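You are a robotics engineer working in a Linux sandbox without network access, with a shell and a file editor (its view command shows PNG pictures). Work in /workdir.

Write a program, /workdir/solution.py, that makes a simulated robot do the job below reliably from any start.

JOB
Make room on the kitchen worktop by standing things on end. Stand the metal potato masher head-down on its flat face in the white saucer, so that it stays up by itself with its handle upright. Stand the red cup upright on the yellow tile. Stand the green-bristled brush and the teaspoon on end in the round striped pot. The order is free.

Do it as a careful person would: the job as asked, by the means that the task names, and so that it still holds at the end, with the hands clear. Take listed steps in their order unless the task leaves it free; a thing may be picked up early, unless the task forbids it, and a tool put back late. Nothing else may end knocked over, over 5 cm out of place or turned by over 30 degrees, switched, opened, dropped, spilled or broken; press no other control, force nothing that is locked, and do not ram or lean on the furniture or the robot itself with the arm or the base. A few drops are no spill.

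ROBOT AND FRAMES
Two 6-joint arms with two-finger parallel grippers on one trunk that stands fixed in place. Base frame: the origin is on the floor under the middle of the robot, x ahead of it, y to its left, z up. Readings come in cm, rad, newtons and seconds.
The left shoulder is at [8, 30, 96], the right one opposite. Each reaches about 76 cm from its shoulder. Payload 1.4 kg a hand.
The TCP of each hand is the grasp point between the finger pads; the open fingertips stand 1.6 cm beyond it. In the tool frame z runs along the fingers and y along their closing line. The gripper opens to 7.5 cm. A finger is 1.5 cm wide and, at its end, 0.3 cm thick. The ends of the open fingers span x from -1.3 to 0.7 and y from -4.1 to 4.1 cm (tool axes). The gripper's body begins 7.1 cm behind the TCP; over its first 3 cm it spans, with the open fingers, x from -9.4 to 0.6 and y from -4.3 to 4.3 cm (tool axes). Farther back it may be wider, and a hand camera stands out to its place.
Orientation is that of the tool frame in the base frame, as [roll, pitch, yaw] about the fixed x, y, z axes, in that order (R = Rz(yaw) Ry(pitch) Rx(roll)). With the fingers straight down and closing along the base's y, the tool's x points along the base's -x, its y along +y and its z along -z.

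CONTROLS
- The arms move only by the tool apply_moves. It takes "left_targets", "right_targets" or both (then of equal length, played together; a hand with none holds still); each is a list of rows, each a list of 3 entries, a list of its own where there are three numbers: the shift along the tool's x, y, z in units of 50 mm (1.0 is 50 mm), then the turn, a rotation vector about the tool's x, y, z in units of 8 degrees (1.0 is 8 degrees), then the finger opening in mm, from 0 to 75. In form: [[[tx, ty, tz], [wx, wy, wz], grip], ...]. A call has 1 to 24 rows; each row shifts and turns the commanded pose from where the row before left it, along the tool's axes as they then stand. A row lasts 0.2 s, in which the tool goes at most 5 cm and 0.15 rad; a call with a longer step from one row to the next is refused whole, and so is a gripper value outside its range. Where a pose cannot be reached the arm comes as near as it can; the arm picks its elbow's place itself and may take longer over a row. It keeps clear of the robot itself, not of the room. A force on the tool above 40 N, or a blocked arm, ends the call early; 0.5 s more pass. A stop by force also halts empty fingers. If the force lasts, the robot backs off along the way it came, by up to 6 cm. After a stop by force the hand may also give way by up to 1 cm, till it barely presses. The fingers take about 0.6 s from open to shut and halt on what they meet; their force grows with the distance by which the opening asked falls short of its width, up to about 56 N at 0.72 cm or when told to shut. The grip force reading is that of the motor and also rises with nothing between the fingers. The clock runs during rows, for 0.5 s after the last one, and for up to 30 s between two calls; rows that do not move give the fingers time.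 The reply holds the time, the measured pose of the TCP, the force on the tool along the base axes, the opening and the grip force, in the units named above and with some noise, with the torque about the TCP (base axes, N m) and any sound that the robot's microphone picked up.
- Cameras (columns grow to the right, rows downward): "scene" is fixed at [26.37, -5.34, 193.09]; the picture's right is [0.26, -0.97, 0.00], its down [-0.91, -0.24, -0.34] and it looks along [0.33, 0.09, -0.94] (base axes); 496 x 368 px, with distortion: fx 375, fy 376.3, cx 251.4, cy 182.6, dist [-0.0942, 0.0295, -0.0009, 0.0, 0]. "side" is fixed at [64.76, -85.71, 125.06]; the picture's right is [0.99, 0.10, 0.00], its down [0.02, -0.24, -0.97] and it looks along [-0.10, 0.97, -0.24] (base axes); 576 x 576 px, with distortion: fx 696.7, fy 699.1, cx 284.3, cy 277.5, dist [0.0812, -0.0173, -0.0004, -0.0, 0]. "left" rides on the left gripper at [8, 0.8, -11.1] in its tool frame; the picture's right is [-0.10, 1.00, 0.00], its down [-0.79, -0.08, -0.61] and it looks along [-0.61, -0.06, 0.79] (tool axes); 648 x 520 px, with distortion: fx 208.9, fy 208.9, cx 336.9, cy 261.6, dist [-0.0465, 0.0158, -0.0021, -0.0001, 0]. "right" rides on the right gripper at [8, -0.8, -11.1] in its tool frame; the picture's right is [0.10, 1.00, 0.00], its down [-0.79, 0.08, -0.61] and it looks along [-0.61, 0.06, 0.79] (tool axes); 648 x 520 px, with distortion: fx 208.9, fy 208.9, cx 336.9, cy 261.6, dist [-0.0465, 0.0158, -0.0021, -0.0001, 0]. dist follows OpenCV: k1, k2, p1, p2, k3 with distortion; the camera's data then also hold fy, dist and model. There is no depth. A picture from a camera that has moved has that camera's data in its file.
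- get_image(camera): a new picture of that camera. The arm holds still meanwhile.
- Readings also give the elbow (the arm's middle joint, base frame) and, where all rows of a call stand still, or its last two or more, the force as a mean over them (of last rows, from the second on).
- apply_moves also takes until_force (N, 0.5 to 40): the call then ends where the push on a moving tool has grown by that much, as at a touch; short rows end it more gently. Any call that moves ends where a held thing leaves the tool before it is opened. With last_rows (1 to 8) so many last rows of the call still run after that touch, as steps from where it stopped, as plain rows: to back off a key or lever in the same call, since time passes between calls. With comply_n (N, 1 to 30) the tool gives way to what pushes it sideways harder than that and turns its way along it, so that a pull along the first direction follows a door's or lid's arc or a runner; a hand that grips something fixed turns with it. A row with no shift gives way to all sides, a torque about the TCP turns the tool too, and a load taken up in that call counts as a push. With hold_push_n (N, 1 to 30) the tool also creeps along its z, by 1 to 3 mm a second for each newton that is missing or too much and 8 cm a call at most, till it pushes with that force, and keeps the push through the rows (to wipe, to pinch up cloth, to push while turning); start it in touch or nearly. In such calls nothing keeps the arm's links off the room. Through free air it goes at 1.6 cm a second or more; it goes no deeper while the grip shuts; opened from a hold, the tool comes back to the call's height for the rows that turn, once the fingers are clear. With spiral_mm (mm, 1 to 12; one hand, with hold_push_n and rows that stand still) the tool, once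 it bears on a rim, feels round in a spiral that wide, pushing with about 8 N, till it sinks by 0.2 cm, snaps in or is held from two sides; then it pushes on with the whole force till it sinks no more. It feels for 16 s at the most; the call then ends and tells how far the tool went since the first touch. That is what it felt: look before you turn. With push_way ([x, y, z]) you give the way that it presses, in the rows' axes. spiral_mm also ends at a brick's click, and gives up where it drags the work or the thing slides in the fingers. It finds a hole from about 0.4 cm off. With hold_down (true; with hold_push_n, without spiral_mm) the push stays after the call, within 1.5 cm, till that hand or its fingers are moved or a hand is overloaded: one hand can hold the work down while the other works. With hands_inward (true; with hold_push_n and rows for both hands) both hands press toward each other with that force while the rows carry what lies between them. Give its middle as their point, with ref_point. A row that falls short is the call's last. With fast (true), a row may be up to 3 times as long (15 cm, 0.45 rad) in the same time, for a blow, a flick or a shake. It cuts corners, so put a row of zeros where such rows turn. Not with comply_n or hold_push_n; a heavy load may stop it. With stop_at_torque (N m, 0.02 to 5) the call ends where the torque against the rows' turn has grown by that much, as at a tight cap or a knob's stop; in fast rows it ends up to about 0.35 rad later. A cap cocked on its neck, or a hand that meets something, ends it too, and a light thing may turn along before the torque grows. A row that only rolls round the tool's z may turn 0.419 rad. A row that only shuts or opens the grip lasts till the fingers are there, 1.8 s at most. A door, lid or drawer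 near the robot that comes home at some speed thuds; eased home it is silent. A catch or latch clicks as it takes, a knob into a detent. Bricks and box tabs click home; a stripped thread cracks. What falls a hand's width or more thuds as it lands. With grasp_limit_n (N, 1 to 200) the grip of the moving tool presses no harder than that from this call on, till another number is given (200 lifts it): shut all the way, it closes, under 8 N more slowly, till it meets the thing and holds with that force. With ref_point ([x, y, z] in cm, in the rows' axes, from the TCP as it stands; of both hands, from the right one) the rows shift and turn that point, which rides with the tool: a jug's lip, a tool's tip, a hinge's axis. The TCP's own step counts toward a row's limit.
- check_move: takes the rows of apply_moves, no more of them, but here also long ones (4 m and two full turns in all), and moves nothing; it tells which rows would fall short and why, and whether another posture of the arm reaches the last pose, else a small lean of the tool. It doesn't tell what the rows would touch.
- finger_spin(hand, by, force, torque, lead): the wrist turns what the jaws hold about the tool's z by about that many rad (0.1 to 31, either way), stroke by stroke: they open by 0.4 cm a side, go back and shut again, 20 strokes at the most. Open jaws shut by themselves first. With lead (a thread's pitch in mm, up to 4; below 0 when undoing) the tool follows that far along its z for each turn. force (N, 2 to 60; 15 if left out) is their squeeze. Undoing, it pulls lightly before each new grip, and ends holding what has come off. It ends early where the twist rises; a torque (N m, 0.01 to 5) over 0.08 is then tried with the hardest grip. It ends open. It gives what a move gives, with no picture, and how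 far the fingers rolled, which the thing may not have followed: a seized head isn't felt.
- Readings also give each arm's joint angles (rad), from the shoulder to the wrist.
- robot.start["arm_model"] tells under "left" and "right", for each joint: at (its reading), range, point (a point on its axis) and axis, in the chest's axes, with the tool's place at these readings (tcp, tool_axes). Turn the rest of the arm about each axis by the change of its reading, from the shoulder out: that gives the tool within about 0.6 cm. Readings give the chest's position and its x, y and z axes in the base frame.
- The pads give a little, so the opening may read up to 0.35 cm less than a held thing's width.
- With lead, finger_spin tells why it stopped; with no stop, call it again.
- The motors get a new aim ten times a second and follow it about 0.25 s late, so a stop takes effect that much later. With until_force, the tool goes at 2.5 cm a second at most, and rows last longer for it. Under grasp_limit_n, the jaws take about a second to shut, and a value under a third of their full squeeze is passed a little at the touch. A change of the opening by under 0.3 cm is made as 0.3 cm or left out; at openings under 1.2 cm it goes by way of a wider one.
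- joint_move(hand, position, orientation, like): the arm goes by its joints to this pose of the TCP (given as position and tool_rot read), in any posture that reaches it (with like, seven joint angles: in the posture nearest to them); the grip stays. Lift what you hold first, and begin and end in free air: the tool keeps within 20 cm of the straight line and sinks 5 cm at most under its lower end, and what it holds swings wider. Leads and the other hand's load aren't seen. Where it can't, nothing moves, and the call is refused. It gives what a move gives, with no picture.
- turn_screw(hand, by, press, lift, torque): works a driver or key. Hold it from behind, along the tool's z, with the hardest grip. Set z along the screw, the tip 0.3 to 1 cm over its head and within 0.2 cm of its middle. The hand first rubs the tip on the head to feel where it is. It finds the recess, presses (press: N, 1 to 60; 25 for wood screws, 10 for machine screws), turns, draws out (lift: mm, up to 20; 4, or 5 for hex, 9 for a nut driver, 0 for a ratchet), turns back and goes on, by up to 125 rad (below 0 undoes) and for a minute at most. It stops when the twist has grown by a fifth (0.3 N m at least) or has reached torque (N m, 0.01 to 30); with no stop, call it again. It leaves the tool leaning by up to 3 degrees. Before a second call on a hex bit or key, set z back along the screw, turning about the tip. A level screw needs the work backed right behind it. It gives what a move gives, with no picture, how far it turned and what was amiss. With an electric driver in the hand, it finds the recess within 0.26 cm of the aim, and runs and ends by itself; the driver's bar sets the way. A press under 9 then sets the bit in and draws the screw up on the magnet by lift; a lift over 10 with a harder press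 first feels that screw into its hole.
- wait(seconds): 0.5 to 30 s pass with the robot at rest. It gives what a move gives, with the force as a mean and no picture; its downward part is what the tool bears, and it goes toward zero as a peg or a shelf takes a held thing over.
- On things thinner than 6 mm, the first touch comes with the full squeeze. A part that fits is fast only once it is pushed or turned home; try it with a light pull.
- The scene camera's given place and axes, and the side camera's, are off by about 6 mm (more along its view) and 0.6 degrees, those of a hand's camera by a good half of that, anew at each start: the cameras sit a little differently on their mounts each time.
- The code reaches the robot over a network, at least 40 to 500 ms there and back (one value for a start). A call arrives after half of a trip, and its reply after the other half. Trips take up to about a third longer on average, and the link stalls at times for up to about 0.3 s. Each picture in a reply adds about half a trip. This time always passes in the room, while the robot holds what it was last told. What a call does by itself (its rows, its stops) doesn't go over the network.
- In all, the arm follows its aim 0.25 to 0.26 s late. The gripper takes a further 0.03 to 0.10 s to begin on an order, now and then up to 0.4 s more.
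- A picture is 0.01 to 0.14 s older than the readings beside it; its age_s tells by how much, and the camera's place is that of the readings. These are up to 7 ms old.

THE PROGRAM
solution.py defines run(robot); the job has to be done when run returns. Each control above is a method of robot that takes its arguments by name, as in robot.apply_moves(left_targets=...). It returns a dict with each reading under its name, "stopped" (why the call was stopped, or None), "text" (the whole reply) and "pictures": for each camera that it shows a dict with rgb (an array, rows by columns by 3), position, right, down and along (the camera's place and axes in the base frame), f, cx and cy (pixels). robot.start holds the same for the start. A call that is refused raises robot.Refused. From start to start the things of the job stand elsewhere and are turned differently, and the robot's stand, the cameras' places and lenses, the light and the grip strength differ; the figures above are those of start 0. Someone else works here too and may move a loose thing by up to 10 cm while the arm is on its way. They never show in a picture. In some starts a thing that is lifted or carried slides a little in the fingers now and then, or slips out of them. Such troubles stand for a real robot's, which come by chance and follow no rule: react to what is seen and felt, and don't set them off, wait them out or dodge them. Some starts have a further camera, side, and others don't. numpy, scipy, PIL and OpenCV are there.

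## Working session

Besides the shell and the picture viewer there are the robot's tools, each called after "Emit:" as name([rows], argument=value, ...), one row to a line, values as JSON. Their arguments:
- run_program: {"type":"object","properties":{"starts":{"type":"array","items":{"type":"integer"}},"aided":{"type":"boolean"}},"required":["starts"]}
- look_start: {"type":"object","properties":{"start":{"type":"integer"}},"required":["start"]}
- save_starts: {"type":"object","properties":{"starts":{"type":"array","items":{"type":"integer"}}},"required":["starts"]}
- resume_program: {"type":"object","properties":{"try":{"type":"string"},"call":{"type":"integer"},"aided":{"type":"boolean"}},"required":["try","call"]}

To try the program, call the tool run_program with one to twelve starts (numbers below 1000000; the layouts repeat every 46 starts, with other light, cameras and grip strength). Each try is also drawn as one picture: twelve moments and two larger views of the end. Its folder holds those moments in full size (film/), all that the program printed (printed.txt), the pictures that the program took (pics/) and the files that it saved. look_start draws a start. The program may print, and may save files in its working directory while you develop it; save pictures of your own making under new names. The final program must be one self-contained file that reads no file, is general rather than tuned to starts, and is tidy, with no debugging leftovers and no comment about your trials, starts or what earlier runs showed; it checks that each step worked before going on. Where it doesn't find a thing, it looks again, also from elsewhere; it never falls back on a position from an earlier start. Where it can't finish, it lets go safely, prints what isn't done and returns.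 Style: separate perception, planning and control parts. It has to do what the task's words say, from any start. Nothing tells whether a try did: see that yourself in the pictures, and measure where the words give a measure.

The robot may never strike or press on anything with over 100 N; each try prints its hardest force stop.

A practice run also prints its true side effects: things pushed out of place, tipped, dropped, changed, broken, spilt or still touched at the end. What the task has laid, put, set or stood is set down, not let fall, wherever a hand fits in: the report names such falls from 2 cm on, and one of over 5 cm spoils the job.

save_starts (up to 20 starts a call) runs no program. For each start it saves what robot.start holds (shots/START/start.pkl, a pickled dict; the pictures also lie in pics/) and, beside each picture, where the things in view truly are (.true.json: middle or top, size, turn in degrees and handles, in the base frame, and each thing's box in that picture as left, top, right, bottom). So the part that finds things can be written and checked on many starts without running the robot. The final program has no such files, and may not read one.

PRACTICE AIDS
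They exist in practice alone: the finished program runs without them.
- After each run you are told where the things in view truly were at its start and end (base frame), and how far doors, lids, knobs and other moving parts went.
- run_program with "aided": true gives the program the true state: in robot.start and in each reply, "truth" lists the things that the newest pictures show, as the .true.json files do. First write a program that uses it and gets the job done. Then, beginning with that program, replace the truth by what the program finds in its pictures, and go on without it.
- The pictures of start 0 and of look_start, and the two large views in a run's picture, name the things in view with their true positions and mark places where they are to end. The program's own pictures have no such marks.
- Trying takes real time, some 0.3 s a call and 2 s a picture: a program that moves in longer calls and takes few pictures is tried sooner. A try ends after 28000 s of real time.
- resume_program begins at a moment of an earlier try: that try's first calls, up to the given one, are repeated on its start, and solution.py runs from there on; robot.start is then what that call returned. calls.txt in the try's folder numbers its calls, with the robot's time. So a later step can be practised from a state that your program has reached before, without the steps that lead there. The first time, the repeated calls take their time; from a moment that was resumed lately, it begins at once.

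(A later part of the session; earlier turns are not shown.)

Emit:
run_program(starts=[47,90,57,68,52,46], aided=true)

```text
start 47: the program ran to its end; ended at 437 s after 237 calls; force stops 0; side effects: none; picture: runs/011_start47/film.png
truly, at the start (base frame, cm): potato masher middle [62.0, 7.2, 104.5], turned 0.0 degrees; dishwasher tablet saucer middle [75.0, 28.0, 91.8], turned -90.0 degrees; coffee cup middle [53.2, -15.6, 94.0], turned -173.0 degrees; tile trivet middle [74.1, 6.0, 91.6], turned 87.0 degrees; pastry brush middle [51.0, 22.0, 91.6], turned -90.0 degrees; striped pot middle [47.8, 3.4, 96.9], turned -90.0 degrees; teaspoon middle [44.6, 22.0, 91.7], turned 82.0 degrees; dishwasher power button middle [38.0, 18.9, 77.1], slid to -0.0 (shut 0.0, open 0.2); dishwasher start button middle [38.0, -15.1, 77.1], slid to -0.0 (shut 0.0, open 0.2); dishwasher program dial middle [37.1, 12.9, 77.7], turned to 0.0 degrees (shut 0.0, open 240.0); oven temperature dial middle [34.5, 52.1, 80.6], turned to 0.0 degrees (shut 0.0, open 260.0); hob front left knob middle [50.3, 44.6, 93.0], turned to 0.0 degrees (shut 0.0, open 160.0); hob back left knob middle [62.3, 44.6, 93.0], turned to 0.0 degrees (shut 0.0, open 160.0)
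truly, at the end (base frame, cm): potato masher middle [75.1, 27.9, 105.0], turned -3.0 degrees; dishwasher tablet saucer middle [75.0, 28.0, 91.8], turned -90.0 degrees; coffee cup middle [70.9, 5.7, 95.2], turned -173.0 degrees; tile trivet middle [74.1, 6.0, 91.6], turned 87.0 degrees; pastry brush middle [44.7, 3.0, 104.7], turned 2.0 degrees; striped pot middle [48.2, 3.1, 96.9], turned -88.0 degrees; teaspoon middle [49.6, 3.5, 97.7], turned -97.0 degrees; hob front left knob middle [50.3, 44.6, 93.0], turned to 0.0 degrees (shut 0.0, open 160.0); kettle lid middle [17.2, -75.2, 112.5], turned to -0.0 degrees (shut 0.0, open 82.0); kettle middle [18.7, -72.8, 102.4], turned 60.0 degrees; oven temperature dial middle [34.5, 52.1, 80.6], turned to 0.0 degrees (shut 0.0, open 260.0); kettle switch middle [28.2, -75.6, 94.8], turned to 0.0 degrees (shut 0.0, open 14.0); kettle base middle [17.1, -75.6, 92.1], turned 60.0 degrees; hob back left knob middle [62.3, 44.6, 93.0], turned to 0.0 degrees (shut 0.0, open 160.0)
truly, parts that move: dishwasher power button slides from 0 (shut) to 2 (open) mm: -0 at the start, -0 to -0 on the way, -0 at the end; dishwasher start button slides from 0 (shut) to 2 (open) mm: -0 at the start, -0 to -0 on the way, -0 at the end; dishwasher program dial turns from 0 (shut) to 240 (open) degrees: 0 at the start, 0 to 0 on the way, 0 at the end; oven temperature dial turns from 0 (shut) to 260 (open) degrees: 0 at the start, 0 to 0 on the way, 0 at the end; hob front left knob turns from 0 (shut) to 160 (open) degrees: 0 at the start, 0 to 0 on the way, 0 at the end; hob back left knob turns from 0 (shut) to 160 (open) degrees: 0 at the start, 0 to 0 on the way, 0 at the end; kettle switch turns from 0 (shut) to 14 (open) degrees: 0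 at the start, 0 to 0 on the way, 0 at the end; kettle lid turns from 0 (shut) to 82 (open) degrees: -0 at the start, -0 to -0 on the way, -0 at the end
Setback: the left hand does not get to where it should.
Setback: the left hand does not get to where it should.
Setback: the left hand does not get to where it should.
Setback: the teaspoon is not where it was.
Setback: the brush is not to be found.
Not done: brush
cpu 31 MB 411 wall 821

start 90: the program ran to its end; ended at 366 s after 174 calls; force stops 0; side effects: none; picture: runs/011_start90/film.png
truly, at the start (base frame, cm): potato masher middle [62.0, -7.8, 104.5], turned 0.0 degrees; dishwasher tablet saucer middle [75.0, 13.0, 91.8], turned -90.0 degrees; coffee cup middle [50.7, -32.7, 94.0], turned -116.0 degrees; tile trivet middle [73.9, -7.6, 91.6], turned 93.0 degrees; pastry brush middle [58.8, 5.8, 91.6], turned -51.0 degrees; striped pot middle [47.8, -11.6, 96.9], turned -90.0 degrees; teaspoon middle [42.6, 17.0, 91.7], turned -56.0 degrees; oven temperature dial middle [34.5, 37.1, 80.6], turned to 0.0 degrees (shut 0.0, open 260.0); dishwasher start button middle [38.0, -30.1, 77.1], slid to -0.0 (shut 0.0, open 0.2); hob front left knob middle [50.3, 29.6, 93.0], turned to 0.0 degrees (shut 0.0, open 160.0); dishwasher power button middle [38.0, 3.9, 77.1], slid to -0.0 (shut 0.0, open 0.2); dishwasher program dial middle [37.1, -2.1, 77.7], turned to 0.0 degrees (shut 0.0, open 240.0); hob back left knob middle [62.3, 29.6, 93.0], turned to 0.0 degrees (shut 0.0, open 160.0); oven mode dial middle [34.5, 71.1, 80.6], turned to 0.0 degrees (shut 0.0, open 270.0); hob back right knob middle [74.3, 29.6, 93.0], turned to 0.0 degrees (shut 0.0, open 160.0); oven door middle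 [37.4, 54.1, 52.0], turned to -0.0 degrees (shut 0.0, open 88.0)
truly, at the end (base frame, cm): potato masher middle [74.7, 12.7, 105.0], turned -3.0 degrees; dishwasher tablet saucer middle [75.0, 13.0, 91.8], turned -90.0 degrees; coffee cup middle [71.6, -9.7, 95.2], turned -142.0 degrees; tile trivet middle [73.9, -7.6, 91.6], turned 93.0 degrees; pastry brush middle [45.6, -10.5, 101.6], turned -39.0 degrees; striped pot middle [47.8, -11.5, 96.9], turned -89.0 degrees; teaspoon middle [49.3, -12.5, 98.3], turned 156.0 degrees; hob front left knob middle [50.3, 29.6, 93.0], turned to 0.0 degrees (shut 0.0, open 160.0); oven temperature dial middle [34.5, 37.1, 80.6], turned to 0.0 degrees (shut 0.0, open 260.0); hob back left knob middle [62.3, 29.6, 93.0], turned to 0.0 degrees (shut 0.0, open 160.0); kettle lid middle [17.2, -90.2, 112.5], turned to -0.0 degrees (shut 0.0, open 82.0); kettle middle [18.7, -87.8, 102.4], turned 60.0 degrees
truly, parts that move: oven temperature dial turns from 0 (shut) to 260 (open) degrees: 0 at the start, 0 to 0 on the way, 0 at the end; dishwasher start button slides from 0 (shut) to 2 (open) mm: -0 at the start, -0 to -0 on the way, -0 at the end; hob front left knob turns from 0 (shut) to 160 (open) degrees: 0 at the start, 0 to 0 on the way, 0 at the end; dishwasher power button slides from 0 (shut) to 2 (open) mm: -0 at the start, -0 to -0 on the way, -0 at the end; dishwasher program dial turns from 0 (shut) to 240 (open) degrees: 0 at the start, 0 to 0 on the way, 0 at the end; hob back left knob turns from 0 (shut) to 160 (open) degrees: 0 at the start, 0 to 0 on the way, 0 at the end; oven mode dial turns from 0 (shut) to 270 (open) degrees: 0 at the start, 0 to 0 on the way, 0 at the end; hob back right knob turns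 from 0 (shut) to 160 (open) degrees: 0 at the start, 0 to 0 on the way, 0 at the end
All four things stand in their places.
cpu 22 MB 423 wall 640

start 57: the program ran to its end; ended at 396 s after 211 calls; force stops 0; side effects: none; picture: runs/011_start57/film.png
truly, at the start (base frame, cm): potato masher middle [62.0, 2.2, 104.5], turned 0.0 degrees; dishwasher tablet saucer middle [75.0, 23.0, 91.8], turned -90.0 degrees; coffee cup middle [53.7, -22.5, 94.0], turned -149.0 degrees; tile trivet middle [67.3, -11.9, 91.6], turned 103.0 degrees; pastry brush middle [48.4, 24.1, 91.6], turned 5.0 degrees; striped pot middle [47.8, -1.6, 96.9], turned -90.0 degrees; teaspoon middle [45.1, 13.3, 91.7], turned 140.0 degrees; dishwasher start button middle [38.0, -20.1, 77.1], slid to -0.0 (shut 0.0, open 0.2); oven temperature dial middle [34.5, 47.1, 80.6], turned to 0.0 degrees (shut 0.0, open 260.0); dishwasher power button middle [38.0, 13.9, 77.1], slid to -0.0 (shut 0.0, open 0.2); hob front left knob middle [50.3, 39.6, 93.0], turned to 0.0 degrees (shut 0.0, open 160.0); dishwasher program dial middle [37.1, 7.9, 77.7], turned to 0.0 degrees (shut 0.0, open 240.0); hob back left knob middle [62.3, 39.6, 93.0], turned to 0.0 degrees (shut 0.0, open 160.0); hob back right knob middle [74.3, 39.6, 93.0], turned to 0.0 degrees (shut 0.0, open 160.0)
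truly, at the end (base frame, cm): potato masher middle [75.1, 22.5, 105.0], turned -4.0 degrees; dishwasher tablet saucer middle [75.0, 23.0, 91.8], turned -90.0 degrees; coffee cup middle [66.6, -13.5, 95.2], turned -135.0 degrees; tile trivet middle [67.3, -11.9, 91.6], turned 103.0 degrees; pastry brush middle [49.3, -3.1, 101.4], turned -55.0 degrees; striped pot middle [47.8, -1.5, 96.9], turned -91.0 degrees; teaspoon middle [48.0, 0.3, 98.2], turned -163.0 degrees; hob front left knob middle [50.3, 39.6, 93.0], turned to 0.0 degrees (shut 0.0, open 160.0); oven temperature dial middle [34.5, 47.1, 80.6], turned to 0.0 degrees (shut 0.0, open 260.0); kettle lid middle [17.2, -80.2, 112.5], turned to -0.0 degrees (shut 0.0, open 82.0); kettle middle [18.7, -77.8, 102.4], turned 60.0 degrees; kettle switch middle [28.2, -80.6, 94.8], turned to 0.0 degrees (shut 0.0, open 14.0); hob back left knob middle [62.3, 39.6, 93.0], turned to 0.0 degrees (shut 0.0, open 160.0); kettle base middle [17.1, -80.6, 92.1], turned 60.0 degrees
truly, parts that move: dishwasher start button slides from 0 (shut) to 2 (open) mm: -0 at the start, -0 to -0 on the way, -0 at the end; oven temperature dial turns from 0 (shut) to 260 (open) degrees: 0 at the start, 0 to 0 on the way, 0 at the end; dishwasher power button slides from 0 (shut) to 2 (open) mm: -0 at the start, -0 to -0 on the way, -0 at the end; hob front left knob turns from 0 (shut) to 160 (open) degrees: 0 at the start, 0 to 0 on the way, 0 at the end; dishwasher program dial turns from 0 (shut) to 240 (open) degrees: 0 at the start, 0 to 0 on the way, 0 at the end; hob back left knob turns from 0 (shut) to 160 (open) degrees: 0 at the start, 0 to 0 on the way, 0 at the end; hob back right knob turns from 0 (shut) to 160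 (open) degrees: 0 at the start, 0 to 0 on the way, 0 at the end; boiler flap turns from 0 (shut) to 100 (open) degrees: -0 at the start, -0 to -0 on the way, -0 at the end
Setback: no way to take the teaspoon.
Setback: the teaspoon is not where it was.
All four things stand in their places.
cpu 28 MB 415 wall 782

start 68: the program ran to its end; ended at 321 s after 200 calls; force stops 0; side effects: none; picture: runs/011_start68/film.png
truly, at the start (base frame, cm): potato masher middle [62.0, 2.2, 104.5], turned 0.0 degrees; dishwasher tablet saucer middle [75.0, 23.0, 91.8], turned -90.0 degrees; coffee cup middle [45.4, -23.6, 94.0], turned -91.0 degrees; tile trivet middle [69.5, -12.2, 91.6], turned -79.0 degrees; pastry brush middle [62.1, 17.0, 91.6], turned -107.0 degrees; striped pot middle [47.8, -1.6, 96.9], turned -90.0 degrees; teaspoon middle [39.0, 14.1, 91.7], turned 88.0 degrees; dishwasher start button middle [38.0, -20.1, 77.1], slid to -0.0 (shut 0.0, open 0.2); oven temperature dial middle [34.5, 47.1, 80.6], turned to 0.0 degrees (shut 0.0, open 260.0); dishwasher power button middle [38.0, 13.9, 77.1], slid to -0.0 (shut 0.0, open 0.2); hob front left knob middle [50.3, 39.6, 93.0], turned to 0.0 degrees (shut 0.0, open 160.0); dishwasher program dial middle [37.1, 7.9, 77.7], turned to 0.0 degrees (shut 0.0, open 240.0); hob back left knob middle [62.3, 39.6, 93.0], turned to 0.0 degrees (shut 0.0, open 160.0); hob back right knob middle [74.3, 39.6, 93.0], turned to 0.0 degrees (shut 0.0, open 160.0)
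truly, at the end (base frame, cm): potato masher middle [75.0, 22.1, 105.0], turned -4.0 degrees; dishwasher tablet saucer middle [75.0, 23.0, 91.8], turned -90.0 degrees; coffee cup middle [68.0, -13.4, 95.2], turned -143.0 degrees; tile trivet middle [69.5, -12.2, 91.6], turned -79.0 degrees; pastry brush middle [47.8, -0.8, 101.7], turned -82.0 degrees; striped pot middle [47.8, -1.6, 96.9], turned -90.0 degrees; teaspoon middle [48.7, -2.0, 97.8], turned 62.0 degrees; hob front left knob middle [50.3, 39.6, 93.0], turned to 0.0 degrees (shut 0.0, open 160.0); oven temperature dial middle [34.5, 47.1, 80.6], turned to 0.0 degrees (shut 0.0, open 260.0); kettle lid middle [17.2, -80.2, 112.5], turned to -0.0 degrees (shut 0.0, open 82.0); kettle middle [18.7, -77.8, 102.4], turned 60.0 degrees; kettle switch middle [28.2, -80.6, 94.8], turned to 0.0 degrees (shut 0.0, open 14.0); hob back left knob middle [62.3, 39.6, 93.0], turned to 0.0 degrees (shut 0.0, open 160.0); kettle base middle [17.1, -80.6, 92.1], turned 60.0 degrees
truly, parts that move: dishwasher start button slides from 0 (shut) to 2 (open) mm: -0 at the start, -0 to -0 on the way, -0 at the end; oven temperature dial turns from 0 (shut) to 260 (open) degrees: 0 at the start, 0 to 0 on the way, 0 at the end; dishwasher power button slides from 0 (shut) to 2 (open) mm: -0 at the start, -0 to -0 on the way, -0 at the end; hob front left knob turns from 0 (shut) to 160 (open) degrees: 0 at the start, 0 to 0 on the way, 0 at the end; dishwasher program dial turns from 0 (shut) to 240 (open) degrees: 0 at the start, 0 to 0 on the way, 0 at the end; hob back left knob turns from 0 (shut) to 160 (open) degrees: 0 at the start, 0 to 0 on the way, 0 at the end; hob back right knob turns from 0 (shut) to 160 (open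) degrees: 0 at the start, 0 to 0 on the way, 0 at the end; kettle lid turns from 0 (shut) to 82 (open) degrees: -0 at the start, -0 to -0 on the way, -0 at the end
All four things stand in their places.
cpu 22 MB 414 wall 600

start 52: the program ran to its end; ended at 527 s after 285 calls; force stops 0; side effects: none; picture: runs/011_start52/film.png
truly, at the start (base frame, cm): potato masher middle [62.0, 2.2, 104.5], turned 0.0 degrees; dishwasher tablet saucer middle [75.0, 23.0, 91.8], turned -90.0 degrees; coffee cup middle [58.3, -22.7, 94.0], turned -71.0 degrees; tile trivet middle [66.6, -9.5, 91.6], turned -93.0 degrees; pastry brush middle [57.5, 17.3, 91.6], turned 62.0 degrees; striped pot middle [47.8, -1.6, 96.9], turned -90.0 degrees; teaspoon middle [41.2, 15.5, 91.7], turned 33.0 degrees; dishwasher start button middle [38.0, -20.1, 77.1], slid to -0.0 (shut 0.0, open 0.2); oven temperature dial middle [34.5, 47.1, 80.6], turned to 0.0 degrees (shut 0.0, open 260.0); dishwasher power button middle [38.0, 13.9, 77.1], slid to -0.0 (shut 0.0, open 0.2); hob front left knob middle [50.3, 39.6, 93.0], turned to 0.0 degrees (shut 0.0, open 160.0); dishwasher program dial middle [37.1, 7.9, 77.7], turned to 0.0 degrees (shut 0.0, open 240.0); hob back left knob middle [62.3, 39.6, 93.0], turned to 0.0 degrees (shut 0.0, open 160.0); hob back right knob middle [74.3, 39.6, 93.0], turned to 0.0 degrees (shut 0.0, open 160.0)
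truly, at the end (base frame, cm): potato masher middle [75.4, 22.6, 105.0], turned 3.0 degrees; dishwasher tablet saucer middle [75.1, 23.0, 91.8], turned -90.0 degrees; coffee cup middle [68.9, -10.0, 95.2], turned -33.0 degrees; tile trivet middle [66.6, -9.5, 91.6], turned -93.0 degrees; pastry brush middle [46.4, 0.2, 100.7], turned -85.0 degrees; striped pot middle [49.0, -5.5, 96.9], turned -87.0 degrees; teaspoon middle [50.1, -6.8, 98.3], turned 120.0 degrees; hob front left knob middle [50.3, 39.6, 93.0], turned to 0.0 degrees (shut 0.0, open 160.0); oven temperature dial middle [34.5, 47.1, 80.6], turned to 0.0 degrees (shut 0.0, open 260.0); kettle lid middle [17.2, -80.2, 112.5], turned to -0.0 degrees (shut 0.0, open 82.0); kettle middle [18.7, -77.8, 102.4], turned 60.0 degrees; kettle switch middle [28.2, -80.6, 94.8], turned to 0.0 degrees (shut 0.0, open 14.0); hob back left knob middle [62.3, 39.6, 93.0], turned to 0.0 degrees (shut 0.0, open 160.0); kettle base middle [17.1, -80.6, 92.1], turned 60.0 degrees
truly, parts that move: dishwasher start button slides from 0 (shut) to 2 (open) mm: -0 at the start, -0 to -0 on the way, -0 at the end; oven temperature dial turns from 0 (shut) to 260 (open) degrees: 0 at the start, 0 to 0 on the way, 0 at the end; dishwasher power button slides from 0 (shut) to 2 (open) mm: -0 at the start, -0 to -0 on the way, -0 at the end; hob front left knob turns from 0 (shut) to 160 (open) degrees: 0 at the start, 0 to 0 on the way, 0 at the end; dishwasher program dial turns from 0 (shut) to 240 (open) degrees: 0 at the start, 0 to 0 on the way, 0 at the end; hob back left knob turns from 0 (shut) to 160 (open) degrees: 0 at the start, 0 to 0 on the way, 0 at the end; hob back right knob turns from 0 (shut) to 160 (open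) degrees: 0 at the start, 0 to 0 on the way, 0 at the end; kettle lid turns from 0 (shut) to 82 (open) degrees: -0 at the start, -0 to -0 on the way, -0 at the end
Setback: the masher or its place has shifted.
Setback: the masher or its place has shifted.
Setback: the fingers did not close on the teaspoon.
Setback: the teaspoon is not to be found.
Setback: the brush is not where it was.
Not done: teaspoon
cpu 40 MB 429 wall 930

start 46: the program ran to its end; ended at 318 s after 200 calls; force stops 0; side effects: none; picture: runs/011_start46/film.png
truly, at the start (base frame, cm): potato masher middle [62.0, -7.8, 104.5], turned 0.0 degrees; dishwasher tablet saucer middle [75.0, 13.0, 91.8], turned -90.0 degrees; coffee cup middle [43.4, -25.0, 94.0], turned 106.0 degrees; tile trivet middle [71.6, -21.7, 91.6], turned 136.0 degrees; pastry brush middle [48.6, 17.7, 91.6], turned 10.0 degrees; striped pot middle [47.8, -11.6, 96.9], turned -90.0 degrees; teaspoon middle [50.7, 5.2, 91.7], turned 171.0 degrees; oven temperature dial middle [34.5, 37.1, 80.6], turned to 0.0 degrees (shut 0.0, open 260.0); dishwasher start button middle [38.0, -30.1, 77.1], slid to -0.0 (shut 0.0, open 0.2); hob front left knob middle [50.3, 29.6, 93.0], turned to 0.0 degrees (shut 0.0, open 160.0); dishwasher power button middle [38.0, 3.9, 77.1], slid to -0.0 (shut 0.0, open 0.2); dishwasher program dial middle [37.1, -2.1, 77.7], turned to 0.0 degrees (shut 0.0, open 240.0); hob back left knob middle [62.3, 29.6, 93.0], turned to 0.0 degrees (shut 0.0, open 160.0); oven mode dial middle [34.5, 71.1, 80.6], turned to 0.0 degrees (shut 0.0, open 270.0); hob back right knob middle [74.3, 29.6, 93.0], turned to 0.0 degrees (shut 0.0, open 160.0); oven door middle [37.4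, 54.1, 52.0], turned to -0.0 degrees (shut 0.0, open 88.0)
truly, at the end (base frame, cm): potato masher middle [74.9, 12.7, 105.0], turned -4.0 degrees; dishwasher tablet saucer middle [75.0, 13.0, 91.8], turned -90.0 degrees; coffee cup middle [72.7, -19.6, 95.2], turned 63.0 degrees; tile trivet middle [71.6, -21.7, 91.6], turned 136.0 degrees; pastry brush middle [49.1, -12.5, 100.8], turned -45.0 degrees; striped pot middle [47.8, -11.6, 96.9], turned -90.0 degrees; teaspoon middle [48.3, -13.2, 98.2], turned 81.0 degrees; hob front left knob middle [50.3, 29.6, 93.0], turned to 0.0 degrees (shut 0.0, open 160.0); oven temperature dial middle [34.5, 37.1, 80.6], turned to 0.0 degrees (shut 0.0, open 260.0); oven mode dial middle [34.5, 71.1, 80.6], turned to 0.0 degrees (shut 0.0, open 270.0); hob back left knob middle [62.3, 29.6, 93.0], turned to 0.0 degrees (shut 0.0, open 160.0)
truly, parts that move: oven temperature dial turns from 0 (shut) to 260 (open) degrees: 0 at the start, 0 to 0 on the way, 0 at the end; dishwasher start button slides from 0 (shut) to 2 (open) mm: -0 at the start, -0 to -0 on the way, -0 at the end; hob front left knob turns from 0 (shut) to 160 (open) degrees: 0 at the start, 0 to 0 on the way, 0 at the end; dishwasher power button slides from 0 (shut) to 2 (open) mm: -0 at the start, -0 to -0 on the way, -0 at the end; dishwasher program dial turns from 0 (shut) to 240 (open) degrees: 0 at the start, 0 to 0 on the way, 0 at the end; hob back left knob turns from 0 (shut) to 160 (open) degrees: 0 at the start, 0 to 0 on the way, 0 at the end; oven mode dial turns from 0 (shut) to 270 (open) degrees: 0 at the start, 0 to 0 on the way, 0 at the end; hob back right knob turns from 0 (shut) to 160 (open) degrees: 0 at the start, 0 to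 0 on the way, 0 at the end
Setback: the teaspoon or its place has shifted.
All four things stand in their places.
cpu 24 MB 419 wall 616
```

```bash
cd /workdir/dev; export OMP_NUM_THREADS=1 OPENBLAS_NUM_THREADS=1; cat > short.sh <<'E'
#!/bin/bash
python3 lg.py "$@" | sed -E 's/ d [-0-9. ]+\| was/ was/; s/teaspoon/sp/g; s/ \| slid [-0-9. ]+(y-?[0-9]+)?//; s/ \| kept [-0-9. ]+(y-?[0-9]+)?//; s/stopped in row/row/; s/ +$//' | cut -c1-150
E
bash short.sh 011_start47 mgc 125 345 | grep -v "g75/7.5" | head -90
```

```text
126 #66 l 74.8 27.9 110.6 lag 0.1 -0.2 0.1 -0.1 -0.5 0.0 g70/7.0 F-0 0 0
129 #67 l 68.9 28.2 110.8 lag -0.3 -0.1 0.9 0.1 -1.1 0.1 g70/7.0 F4 0 1
129 PLAN cup left cost 5.8 berth tcp 0.2 -0.1 5.2 z -0.75 0.43 -0.50
155 #81 l 55.0 -15.1 96.4 lag 0.1 0.1 -0.7 -0.2 0.6 0.1 g0/6.44 F-4 3 0
155 GRIPPED cup w6.44 err 0.0 0.3 0.2 y-1
157 #82 l 54.8 -14.8 98.1 lag 0.4 -0.2 0.5 0.2 -1.3 -0.6 g0/6.44 F-6 6 -3
159 #83 l 55.0 -15.1 99.0 lag 0.4 -0.2 2.4 0.5 -3.4 -1.2 g0/6.44 F-2 3 -3
162 #84 l 45.5 -6.3 114.8 lag -0.3 0.1 1.5 0.2 -1.9 -1.0 g0/6.44 F6 -6 3
164 #85 l 59.7 10.5 109.7 lag 0.2 0.1 1.9 0.0 -3.1 0.2 g0/6.44 F6 -3 2
166 #86 l 59.8 10.5 104.8 lag 0.3 0.1 1.9 0.1 -3.3 0.5 g0/6.44 F5 -2 0
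168 #87 l 64.1 9.1 104.5 lag 0.4 0.1 0.5 -0.1 -1.1 -0.0 g0/6.44 F-10 2 -5
170 #88 l 66.5 8.3 108.9 lag 0.0 0.1 2.4 0.1 -3.5 0.0 g0/6.44 F14 -5 4
172 #89 l 72.0 6.1 101.8 lag 0.5 -0.1 0.8 -0.1 -2.2 0.2 g0/6.44 F4 -2 0
172 pic29 left ee cup->70.6 5.5 99.3 y-169
175 #92 l 72.1 6.5 98.1 lag 0.4 0.1 1.1 -0.3 -2.1 0.1 g0/6.44 F-10 3 -3
178 #93 l 71.7 6.6 97.3 lag -1.8 0.8 -4.8 -0.5 8.7 -0.4 g0/6.44 F6 -3 5
178 SETBACK ('the left hand does not get to where it should',)
180 #94 l 71.4 6.7 97.4 lag -0.9 0.5 -1.6 -0.1 3.7 -0.4 g0/6.44 F15 -5 3
180 pic31 left ee cup->69.8 6.0 95.2 y-169
183 #97 l 70.6 6.9 97.6 lag 0.0 -0.0 1.7 0.2 -1.8 0.0 g0/6.44 F-2 1 -3
185 #98 l 70.1 7.1 97.5 lag -0.6 0.2 -1.6 0.0 3.1 -0.1 g0/6.41 F-4 1 1
185 SETBACK ('the left hand does not get to where it should',)
187 #99 l 70.8 6.7 97.6 lag 0.2 -0.1 2.4 0.1 -3.4 0.2 g0/6.41 F12 -4 1
187 pic33 left ee cup->69.1 6.3 95.3 y-169
190 #102 l 71.3 6.5 99.8 lag 0.2 -0.2 3.4 0.2 -4.4 0.3 g0/6.41 F-4 2 -4
191 #103 l 71.5 6.3 102.7 lag 0.1 -0.2 1.6 0.3 -2.7 0.2 g0/6.41 F1 0 -2
191 SETBACK ('the left hand does not get to where it should',)
193 #104 l 71.5 6.3 100.0 lag 0.2 -0.2 0.8 0.1 -1.7 0.0 g0/6.41 F0 -1 -0
193 pic35 left ee cup->70.0 5.8 97.7 y-169
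195 #107 l 71.4 6.6 100.8 lag 0.3 -0.0 1.5 -0.2 -2.3 0.0 g0/6.41 F-6 2 -3
197 #108 l 72.0 6.5 97.7 lag -0.2 0.1 0.7 -0.2 -0.3 -0.0 g0/6.41 F16 -6 1
197 RELEASE cup at 72.9 6.2 92.4
201 pic37 left ee cup->70.9 5.7 95.2 y-173
201 PLAN sp left cost 7.5 layby tcp -4.0 0.0 1.6 z 0.00 0.00 -1.00
214 #119 l 44.3 18.1 95.3 lag -0.1 0.1 -0.1 -0.0 -0.2 0.1 g28/2.8 F2 -1 2
216 #120 l 44.3 18.1 95.2 lag -0.1 0.0 -0.4 -0.6 -0.1 0.1 g28/2.8 F-0 1 0
216 pic42 left aspoon->43.8 27.5 91.7 y81
217 #122 l 44.3 18.1 95.2 lag -0.1 0.0 -0.4 -0.6 -0.1 0.1 g28/2.8 F-1 -0 1
219 #123 l 44.7 18.0 100.9 lag 0.0 0.0 -0.1 -0.2 -0.0 -0.0 g28/2.8 F-6 0 -4
219 SETBACK ('the sp is not where it was',)
222 #124 l 29.7 46.6 113.0 lag -0.1 0.2 0.1 0.0 -0.4 0.1 g75/7.48 F4 0 5
226 #126 l 36.2 30.9 109.5 lag -0.2 0.0 -0.4 0.9 0.8 0.8 g75/7.48 F-1 2 -0
230 #127 l 32.3 10.4 108.3 lag -0.2 0.1 -0.3 0.9 0.1 1.2 g75/7.48 F0 1 2
234 #129 l 36.2 30.5 109.8 lag -0.0 0.1 0.4 -0.6 -0.9 -0.6 g75/7.48 F1 -0 -0
238 #130 l 29.7 46.5 113.2 lag -0.0 0.1 0.4 -0.0 -0.9 -0.4 g75/7.48 F1 -0 -0
238 PLAN sp left cost 3.4 berth tcp -5.6 -0.0 -0.5 z 0.08 0.03 1.00
243 #131 l 42.7 20.9 99.3 lag -0.1 -0.1 -0.1 0.2 0.2 0.6 g75/7.48 F-7 4 -4
246 #134 l 42.9 21.2 94.8 lag -0.2 0.2 0.1 -0.0 0.0 -0.3 g30/3.02 F6 -4 3
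248 #135 l 42.7 21.4 94.8 lag -0.2 0.2 0.6 -0.4 -0.2 -0.4 g30/3.02 F2 -1 -1
250 #137 l 43.2 22.1 93.1 lag -0.3 0.1 -0.5 0.7 -0.1 0.1 g30/3.02 F-1 -1 2
251 #138 l 43.1 22.2 92.8 lag -0.4 0.1 -0.8 1.2 -0.0 0.1 g30/3.02 F1 -1 3
253 #139 l 43.1 22.1 92.8 lag -0.4 0.2 -1.0 1.5 -0.0 0.1 g30/3.02 F0 -0 4
255 #140 l 42.8 22.3 92.8 lag -0.1 -0.0 -1.0 0.8 -0.3 0.2 g0/0.76 F-3 1 2
255 GRIPPED sp w0.76 err 0.8 0.1 0.4 y-9
257 #141 l 42.9 22.2 95.1 lag -0.0 -0.0 0.8 -1.0 -0.3 -0.1 g0/0.76 F0 1 -2
258 #142 l 42.8 22.2 95.8 lag -0.0 0.0 0.8 -1.4 0.0 0.0 g0/0.76 F1 -0 -2
262 #143 l 50.2 10.2 109.4 lag -0.1 0.0 1.1 -0.9 -1.3 0.6 g0/0.76 F-0 -0 -2
264 #144 l 50.8 9.8 106.9 lag 0.1 0.1 -0.5 0.4 0.1 0.2 g0/0.76 F2 -0 2
266 #145 l 48.1 14.6 104.0 lag -0.1 -0.1 0.0 0.1 0.2 0.4 g0/0.76 F-6 3 -4
270 #146 l 51.1 5.6 117.7 lag -0.1 0.0 0.2 0.2 -0.7 0.3 g0/0.78 F-1 -1 -0
272 #147 l 47.7 2.8 121.8 lag -0.3 -0.2 -0.1 0.8 -0.3 -0.2 g0/0.78 F-10 2 -8
273 #148 l 47.8 2.6 117.5 lag -0.6 -0.0 0.6 0.4 -0.3 0.8 g0/0.78 F7 0 3
277 pic48 right aspoon->47.9 1.9 111.9 y-11
277 grasp sp err 0.2 -0.2 0.4 y95 q 1.70 0.12 was 0.0 -0.1 -0.0 y108 sc 4.6 4.7 tilt 3/90
280 #153 l 47.8 2.7 117.5 lag -0.1 -0.2 -0.0 0.4 0.2 0.0 g0/0.78 F-6 0 -4
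282 #154 l 47.8 2.5 117.5 lag -0.1 -0.2 -0.1 0.2 -0.0 -0.2 g0/0.78 F-6 1 -4
284 #155 l 47.8 2.5 111.6 lag -0.4 -0.0 0.6 -0.0 -0.4 0.7 g0/0.78 F9 0 3
285 #156 l 47.8 2.5 111.8 lag -0.4 0.0 0.9 -0.1 -0.4 1.0 g0/0.76 F3 -1 1
285 pic51 right aspoon->47.8 1.9 106.2 y96
285 grasp sp err 0.1 0.5 0.2 y-4 q 0.95 0.16 was 0.1 -0.0 0.3 y1 sc 4.8 7.6 tilt 9/88
288 #159 l 47.9 2.4 112.3 lag -0.2 0.2 0.2 0.4 -0.3 0.3 g0/0.76 F2 -0 1
289 #160 l 47.8 2.4 111.8 lag 0.0 0.1 -0.1 0.2 -0.2 0.1 g0/0.76 F-6 -0 -2
292 #161 l 48.0 2.3 104.3 lag -0.0 0.2 -0.5 -0.1 0.2 -0.5 g0/0.76 F0 -0 2
293 #162 l 47.9 2.3 103.9 lag -0.1 0.3 -0.3 -0.2 0.5 -0.5 g0/0.76 F-0 -1 2
293 RELEASE sp at 47.9 2.6 98.6
295 #163 l 48.0 2.4 103.8 lag -0.2 0.2 -0.2 0.2 0.3 -0.4 g28/2.77 F2 -0 1
298 #164 l 47.6 8.3 105.1 lag -0.2 0.1 0.9 0.2 -0.3 1.1 g28/2.77 F0 -2 -2
298 pic53 left aspoon->47.7 1.0 98.4 y57
298 PLAN brush left cost 4.5 berth tcp -3.5 -0.1 1.4 z 0.49 0.09 -0.87
307 #169 l 49.1 17.6 101.8 lag -0.0 0.3 -0.3 -0.4 -0.1 -0.7 g75/7.45 F-8 -2 -2
310 #170 l 50.0 28.4 98.8 lag -0.1 0.4 -0.2 -0.2 -0.3 -0.6 g75/7.45 F-8 -4 -3
314 #173 l 50.8 26.6 94.5 lag -0.3 -0.0 -0.5 -0.8 -0.2 -0.3 g42/4.26 F1 1 2
316 #175 l 51.1 25.4 92.9 lag -0.3 -0.3 -0.9 -1.2 0.0 -0.2 g42/4.26 F2 2 4
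317 #176 l 51.1 25.4 92.8 lag -0.3 -0.5 -1.2 -1.6 -0.1 -0.2 g42/4.26 F-4 1 4
318 #177 l 51.1 25.4 92.8 lag -0.4 -0.7 -1.6 -2.0 -0.3 -0.3 g42/4.26 F0 4 6
321 #178 l 50.9 25.1 92.8 lag -0.2 -0.4 -1.6 -1.4 -0.9 -0.0 g0/1.57 F-0 3 7
321 GRIPPED brush w1.57 err 0.5 -0.3 0.4 y10
323 #179 l 51.1 24.8 95.1 lag -0.2 0.0 0.3 0.1 -0.2 0.2 g0/1.57 F0 1 -1
324 #180 l 50.9 25.3 95.1 lag -0.2 0.1 1.0 0.7 0.7 0.5 g0/1.57 F1 0 -2
326 #181 l 37.8 26.3 99.0 lag -0.3 0.2 0.5 0.6 0.2 0.4 g0/1.57 F4 1 1
```

```bash
cd /workdir/dev; export OMP_NUM_THREADS=1 OPENBLAS_NUM_THREADS=1; bash short.sh 011_start47 mgcsf 326 385 | grep -v "g75/7.[45]" | head -40; echo; bash short.sh 011_start52 gcsf 90 530 | grep -v "q 0.00" | grep -vE "(follow (masher|cup|tile|saucer)|mosaic)" | tail -n +9 | head -70
```

```text
326 #181 l 37.8 26.3 99.0 lag -0.3 0.2 0.5 0.6 0.2 0.4 g0/1.57 F4 1 1
331 #182 l 41.9 18.8 105.6 lag -0.1 -0.1 0.1 0.0 0.0 0.5 g0/1.57 F-7 2 -7
335 #183 l 40.1 7.7 120.0 lag -0.3 -0.0 0.2 -0.1 -0.5 0.3 g0/1.57 F3 -2 4
336 #184 l 45.8 2.9 118.7 lag -0.1 0.3 1.0 0.6 -1.1 -0.6 g0/1.57 F-3 1 -4
341 pic59 right  brush->46.5 2.7 115.1 y17
341 follow pot err 0.1 0.5 0.0 q 0.69 0.39
341 follow pot err 0.1 0.3 0.0 q 0.00 0.00
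341 grasp brush err 0.2 0.2 -0.0 y137 q 1.40 0.26 was 0.4 0.1 0.2 y98 sc 22.7 25.7 tilt 1/91
344 #189 l 46.1 2.9 119.1 lag -0.2 0.3 0.9 0.5 -0.9 -0.4 g0/1.57 F6 -7 7
346 #190 l 46.0 3.0 113.7 lag -0.1 0.2 0.7 0.5 -1.1 -0.8 g0/1.57 F3 -3 2
346 pic62 right  brush->46.8 2.9 110.1 y17
346 follow pot err 0.1 0.6 0.0 q 0.88 0.31
346 follow pot err 0.3 0.1 0.0 q 0.00 0.00
346 follow tile err -0.2 0.3 0.0 y-91 q 0.55 0.07
346 grasp brush err 0.0 0.1 -0.1 y58 q 1.00 0.37 was 0.2 0.1 -0.1 y98 sc 20.1 20.1 tilt 1/92
349 #193 l 46.5 2.8 113.5 lag 0.2 -0.1 0.5 0.5 -0.6 -1.0 g0/1.57 F-3 3 -3
351 #194 l 47.1 3.2 109.1 lag -0.6 -0.1 -2.7 0.1 4.0 1.2 g0/1.57 F0 -1 7
351 RELEASE brush at 48.7 2.9 105.6
353 #195 l 46.6 3.0 107.3 lag -0.2 0.0 -0.8 -0.0 1.4 0.6 g36/3.58 F-3 2 -0
356 #196 l 41.3 3.5 108.7 lag -0.4 0.2 0.5 0.2 -0.1 -0.1 g36/3.58 F0 2 -2
356 pic64 left  brush->44.7 3.0 104.7 y2 ed pot->48.2 3.1 96.9 y-88 aspoon->49.6 3.5 97.7 y-97
356 follow pot err 0.2 0.1 0.0 q 1.73 0.28
356 search pot err 0.2 0.1 0.0 q 1.75 0.29
356 follow pot err 0.2 0.1 0.0 q 0.00 0.00
356 search brush err -7.8 9.8 -13.1 y-92 q 1.08 0.21
360 follow masher err -0.7 0.4 -0.0 y4 q 1.00 0.19
360 search brush err -7.1 4.4 -13.1 y89 q 0.62 0.21
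365 search brush err -9.1 3.0 -13.1 y30 q 0.69 0.09
369 search brush err 6.9 10.5 -13.1 y-86 q 0.62 0.10
374 search brush err 1.0 7.0 -13.1 y-92 q 0.88 0.01
379 search brush err 27.6 -3.1 -13.1 y85 q 2.35 0.01
385 search brush err 27.6 -3.1 -13.1 y85 q 2.37 0.01

122 SETBACK ('the masher or its place has shifted',)
136 pic22 right masher->75.5 22.6 110.6 y4
136 grasp masher err -0.3 0.4 0.4 y-2 q 1.29 0.31 was -0.2 0.3 0.0 y-2 sc 31.8 29.9 tilt 0/0
142 pic25 right masher->75.5 22.8 106.8 y4
142 grasp masher err -0.2 0.3 0.3 y-2 q 1.06 0.37 was -0.3 0.2 0.4 y-2 sc 31.6 29.9 tilt 1/0
148 pic27 left masher->75.4 22.6 105.0 y3
148 LEAN (array([-0.02, -0.02,  0.  ]),)
148 RELEASE masher at 75.4 23.1 91.9
152 search masher err -0.6 -0.2 -0.0 y2 q 2.01 0.27
157 search masher err 0.5 -0.1 -0.0 y179 q 0.63 0.35
162 search masher err 0.1 -0.1 -0.0 y-1 q 1.62 0.33
162 PLAN cup right cost 1.0 berth tcp -0.1 -0.2 4.6 z 0.43 0.75 -0.50
177 GRIPPED cup w6.37 err 0.4 0.3 0.1 y-1
183 pic37 right ee cup->68.0 -10.5 98.2 y-38
188 RELEASE cup at 67.6 -8.8 92.3
192 pic39 right ee cup->68.9 -10.0 95.2 y-33
192 search cup err -2.6 0.1 0.0 y-106 q 1.19 0.19
192 PLAN sp left cost 2.1 berth tcp -6.0 0.0 1.5 z 0.34 -0.00 -0.94
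204 follow sp err 0.3 0.1 0.0 y1 q 1.57 0.18
204 search sp err 0.1 0.5 0.0 y-2 q 1.50 0.18
208 follow sp err 0.2 0.1 0.0 y2 q 1.00 0.22
208 search sp err 0.1 0.6 0.0 y-3 q 1.00 0.19
214 GRIPPED sp w0.82 err 0.2 -0.4 0.3 y-0
230 pic45 right aspoon->48.3 -2.0 112.1 y126
230 follow pot err 0.2 0.2 0.0 q 0.69 0.47
230 grasp sp err 0.2 0.1 0.3 y3 q 1.60 0.19 was 0.5 -0.2 0.4 y-6 sc 11.1 14.6 tilt 6/83
237 pic48 right aspoon->48.5 -2.5 106.2 y120
237 follow pot err 0.2 0.3 0.0 q 0.96 0.45
237 grasp sp err 0.4 0.1 0.3 y2 q 0.90 0.24 was 0.4 0.2 0.3 y0 sc 8.5 9.8 tilt 9/82
242 RELEASE sp at 49.3 -3.0 98.5
247 pic50 left aspoon->48.8 -3.0 98.3 y114
247 follow pot err 0.2 0.3 0.0 q 1.84 0.37
247 search sp err -13.1 8.5 -6.4 y-24 q 1.52 0.26
324 search sp err 4.0 14.3 -6.4 y129 q 4.55 0.18
331 PLAN sp left cost 10.2 berth tcp -5.7 0.3 -0.5 z 0.27 -0.37 0.89
336 follow sp err 4.5 14.3 -6.4 y130 q 1.95 0.13
340 follow sp err 4.6 14.4 -6.4 y129 q 1.00 0.16
347 GRIPPED sp w0.0 err 9.0 13.4 -5.2 y169
351 SETBACK ('the fingers did not close on the sp',)
355 pic71 scene  brush->58.6 17.5 91.6 y81
355 follow brush err -1.2 0.1 0.0 y-11 q 1.00 0.19
365 follow brush err -1.0 0.4 0.0 y-9 q 1.00 0.22
369 follow brush err -1.6 0.2 0.0 y-15 q 0.90 0.13
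374 follow brush err -1.1 0.5 0.0 y-9 q 1.00 0.21
379 follow brush err -0.9 0.4 0.0 y-12 q 1.00 0.19
385 follow brush err -1.0 0.3 0.0 y-9 q 1.00 0.22
390 follow brush err -1.1 0.2 0.0 y-15 q 0.79 0.10
395 follow brush err -1.1 0.3 0.0 y-10 q 1.00 0.20
400 follow brush err -1.4 0.0 0.0 y-12 q 0.71 0.14
404 follow brush err -1.4 0.2 0.0 y-12 q 1.00 0.17
409 follow brush err -1.1 0.3 0.0 y-12 q 1.00 0.14
414 follow brush err -1.2 0.2 0.0 y-10 q 1.00 0.20
422 follow brush err -1.1 0.3 0.0 y-11 q 1.00 0.20
427 follow brush err -1.3 -0.2 0.0 y-10 q 1.00 0.15
431 follow brush err -1.0 0.1 0.0 y-9 q 1.00 0.22
431 SETBACK ('the sp is not to be found',)
431 follow brush err -1.1 0.2 0.0 y-9 q 1.00 0.22
431 PLAN brush left cost 7.8 layby tcp 3.1 0.2 1.7 z 0.41 -0.14 -0.90
439 follow brush err -0.9 0.5 0.0 y-9 q 0.92 0.17
439 search brush err 0.1 0.4 0.0 y-0 q 0.88 0.42
439 SETBACK ('the brush is not where it was',)
452 search brush err 0.2 0.4 0.0 y-1 q 2.00 0.36
460 PLAN brush left cost 5.7 berth tcp 4.0 0.3 1.7 z -0.33 -0.27 -0.90
465 follow brush err 0.1 0.2 0.0 y0 q 1.87 0.38
469 follow brush err 0.2 0.4 0.0 y0 q 0.96 0.41
477 GRIPPED brush w3.94 err 2.3 0.5 0.4 y30
496 pic96 right  brush->46.4 0.4 114.2 y-88
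496 grasp brush err 0.1 -1.2 0.4 y27 q 1.85 0.10 was 0.3 -1.5 0.4 y37 sc 10.6 9.1 tilt 2/90
504 pic99 right  brush->46.8 0.8 110.0 y-91
504 grasp brush err 0.2 -1.5 0.2 y-53 q 1.21 0.17 was 0.2 -1.4 0.4 y-53 sc 11.8 13.9 tilt 1/92
```

```bash
cd /workdir/dev; export OMP_NUM_THREADS=1 OPENBLAS_NUM_THREADS=1; bash short.sh 011_start52 mgcsf 496 530 | grep -v "g75/7.[45]" | head -24; echo; bash short.sh 011_start52 mgcsf 80 123 | grep -v "g75/7.[45]" | tail -22; echo;  bash short.sh 011_start46 gcsf 180 300 | grep -B6 -A8 SETBACK; python3 lg.py 011_start57 c | cut -c1-120; for r in 47 90 57 68 52 46; do python3 lg.py 011_start$r x | grep LEAN | tr '\n' ' '; done
```

```text
496 pic96 right  brush->46.4 0.4 114.2 y-88
496 grasp brush err 0.1 -1.2 0.4 y27 q 1.85 0.10 was 0.3 -1.5 0.4 y37 sc 10.6 9.1 tilt 2/90
499 #265 l 45.8 -1.8 119.4 lag 0.2 -0.1 0.2 0.1 -0.2 -0.4 g0/3.87 F-5 6 -7
500 #266 l 45.5 -1.4 119.0 lag -0.0 0.1 0.6 0.1 -0.4 -0.7 g0/3.87 F1 -2 1
502 #267 l 45.4 -1.0 114.9 lag 0.1 -0.3 -0.1 0.9 -0.0 -1.0 g0/3.87 F1 -3 5
504 #268 l 45.7 -0.8 114.3 lag 0.1 -1.1 -1.2 1.9 1.7 -1.1 g0/3.87 F-1 -1 2
504 pic99 right  brush->46.8 0.8 110.0 y-91
504 grasp brush err 0.2 -1.5 0.2 y-53 q 1.21 0.17 was 0.2 -1.4 0.4 y-53 sc 11.8 13.9 tilt 1/92
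506 #271 l 45.7 -1.0 114.3 lag -0.1 -1.5 -1.6 2.3 2.4 -1.2 g0/3.87 F-4 8 -4
507 #272 l 45.6 -1.1 114.3 lag -0.3 -1.7 -2.0 2.6 3.2 -1.3 g0/3.87 F2 -2 7
510 #273 l 45.2 -1.8 105.9 lag -0.2 -1.0 -1.0 1.5 1.4 -0.6 g0/3.87 F-0 1 4
511 #274 l 45.3 -1.6 105.5 lag 0.2 -0.5 -0.5 0.5 0.4 0.2 g0/3.86 F-0 1 2
511 RELEASE brush at 47.1 -1.7 101.4
513 #275 l 45.5 -1.9 105.2 lag 0.1 -0.3 -0.2 0.3 0.4 0.3 g59/5.87 F-3 3 -1
515 #276 l 40.0 -1.7 107.4 lag -0.2 0.1 0.2 -0.4 0.2 -0.1 g59/5.87 F3 -3 1
515 pic101 left  brush->46.4 0.2 100.7 y-85 ed pot->49.0 -5.5 96.9 y-87 aspoon->50.1 -6.8 98.3 y120
515 follow pot err -0.4 4.4 0.0 q 1.38 0.00
515 search brush err -10.8 -14.2 -9.1 y179 q 0.62 0.16
526 search pot err 0.1 0.3 0.0 q 0.83 0.25

88 #44 l 59.9 3.4 109.3 lag 0.1 -0.3 -0.1 -0.2 0.5 -0.5 g45/4.5 F-4 2 -2
88 follow masher err 0.3 -0.1 0.0 y5 q 0.53 0.45
88 follow masher err 0.1 0.2 0.0 y-0 q 0.00 0.00
90 #46 l 62.1 2.4 109.6 lag 0.1 -0.3 -0.3 -0.2 0.6 -0.6 g45/4.5 F-5 2 -2
93 #47 l 62.1 2.4 109.6 lag 0.1 -0.3 -0.3 -0.2 0.4 -0.3 g0/0.45 F-3 1 0
93 GRIPPED masher w0.45 err 0.1 0.1 0.1 y-24
94 #48 l 62.2 2.4 110.9 lag -0.3 -0.2 2.6 -0.1 -3.0 -0.4 g0/0.45 F1 -1 -4
96 #49 l 62.1 2.3 112.7 lag -0.3 -0.2 2.8 -0.0 -3.7 -0.2 g0/0.45 F3 1 -2
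99 #50 l 74.5 22.8 116.7 lag 0.3 0.1 0.6 -0.2 -1.5 -0.1 g0/0.45 F-13 1 -6
108 pic16 right masher->74.5 22.6 111.6 y-5
108 follow saucer err 0.3 -0.2 0.0 q 1.60 0.11
108 search saucer err 0.3 -0.2 0.0 q 1.60 0.11
108 follow saucer err -0.1 -0.1 0.0 q 0.00 0.00
108 grasp masher err 0.2 0.3 5.8 y-1 q 1.68 0.14 was 0.1 0.2 -0.1 y1 sc 4.7 18.0 tilt 3/0
108 SETBACK ('the masher or its place has shifted',)
117 #58 l 74.9 22.8 110.4 lag 0.1 -0.3 -0.1 -0.2 -0.9 -0.5 g0/0.45 F-0 1 2
122 pic19 right masher->74.7 22.9 105.4 y12
122 follow saucer err 0.3 -0.2 0.0 q 0.96 0.23
122 search saucer err 0.1 0.5 0.0 q 1.00 0.23
122 follow saucer err 0.2 -0.1 0.0 q 0.00 0.00
122 grasp masher err -0.3 -0.1 -0.1 y-2 q 1.27 0.32 was 0.4 -0.0 5.6 y-1 sc 15.0 29.9 tilt 2/2
122 SETBACK ('the masher or its place has shifted',)

211 follow sp err 0.3 0.1 0.0 y1 q 0.00 0.00
217 GRIPPED sp w0.81 err 0.9 -0.8 0.5 y11
237 pic46 right aspoon->48.7 -11.9 110.4 y-15
237 follow pot err 0.1 0.1 0.0 q 1.14 0.29
237 follow pot err 0.3 -0.1 0.0 q 0.00 0.00
237 grasp sp err 0.4 -0.2 0.1 y-4 q 1.93 0.20 was 0.0 -0.1 1.4 y130 sc 8.0 14.0 tilt 7/94
240 SETBACK ('the sp or its place has shifted',)
244 pic49 right aspoon->47.9 -11.1 112.2 y-66
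244 follow pot err 0.2 0.0 0.0 q 1.05 0.31
244 follow pot err 0.3 0.0 0.0 q 0.00 0.00
244 grasp sp err 0.3 -0.0 0.0 y25 q 2.00 0.18 was 0.4 -0.2 0.1 y5 sc 12.9 10.5 tilt 5/94
251 pic52 right aspoon->48.1 -11.3 106.7 y-79
251 follow pot err 0.4 0.0 0.0 q 0.71 0.30
251 follow pot err 0.4 0.0 0.0 q 0.00 0.00
251 grasp sp err 0.2 -0.0 0.1 y16 q 1.20 0.25 was 0.2 0.0 0.0 y19 sc 12.2 9.3 tilt 6/96
80 PLAN masher left cost 1.5 berth tcp 0.0 0.0 20.0 z 0.91 -0.41 0.09
97 GRIPPED masher w0.43 err 0.4 -0.0 0.1 y-24
110 pic16 right masher->74.3 22.8 111.6 y-4
119 pic19 right masher->74.9 22.5 107.3 y-4
125 pic21 left masher->75.1 22.5 105.0 y-4
125 LEAN (array([-0.03,  0.  ,  0.  ]),)
125 RELEASE masher at 75.6 22.6 92.2
131 PLAN cup right cost 0.4 berth tcp 0.1 -0.1 3.9 z -0.71 0.41 -0.57
152 GRIPPED cup w6.32 err 0.3 -0.0 0.1 y-3
158 pic29 right ee cup->65.7 -13.9 98.5 y-136
164 RELEASE cup at 68.2 -11.9 92.2
168 pic31 right ee cup->66.6 -13.5 95.2 y-135
168 SETBACK ('no way to take the teaspoon',)
174 PLAN teaspoon right cost 14.3 layby tcp -3.3 0.7 1.4 z -0.51 -0.49 -0.71
194 GRIPPED teaspoon w0.12 err -0.1 -2.5 0.4 y39
210 pic38 left aspoon->40.8 12.4 95.3 y-111
215 RELEASE teaspoon at 41.7 13.0 91.2
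219 pic41 right aspoon->40.1 13.0 91.7 y-123
237 PLAN teaspoon right cost 4.5 berth tcp -5.8 0.1 -0.4 z 0.41 -0.11 0.90
256 SETBACK ('the teaspoon is not where it was',)
272 PLAN teaspoon left cost 4.2 berth tcp -5.5 -0.1 1.7 z -0.00 0.07 -1.00
286 GRIPPED teaspoon w0.78 err -0.2 0.2 0.3 y1
307 pic55 right aspoon->49.4 -1.7 111.7 y-162
314 pic58 right aspoon->49.5 -2.4 106.0 y-156
321 RELEASE teaspoon at 50.2 -0.9 98.7
325 pic60 left aspoon->47.9 -0.8 97.9 y-79
325 PLAN brush left cost 6.2 berth tcp 2.0 0.0 1.7 z 0.19 -0.01 -0.98
351 GRIPPED brush w2.36 err 0.6 -0.3 0.2 y19
366 pic66 right  brush->47.5 -1.4 115.5 y-71
372 pic69 right  brush->47.4 -1.6 110.1 y-61
379 RELEASE brush at 48.3 -1.7 102.1
383 pic71 left  brush->49.3 -3.1 101.4 y-55 aspoon->48.0 0.3 98.2 y-163
124 LEAN (array([-0.02, -0.  ,  0.  ]),) 145 LEAN (array([-0.03, -0.  ,  0.  ]),) 125 LEAN (array([-0.03,  0.  ,  0.  ]),) 114 LEAN (array([-0.04, -0.01,  0.  ]),) 148 LEAN (array([-0.02, -0.02,  0.  ]),) 114 LEAN (array([-0.02,  0.01,  0.  ]),) 
```

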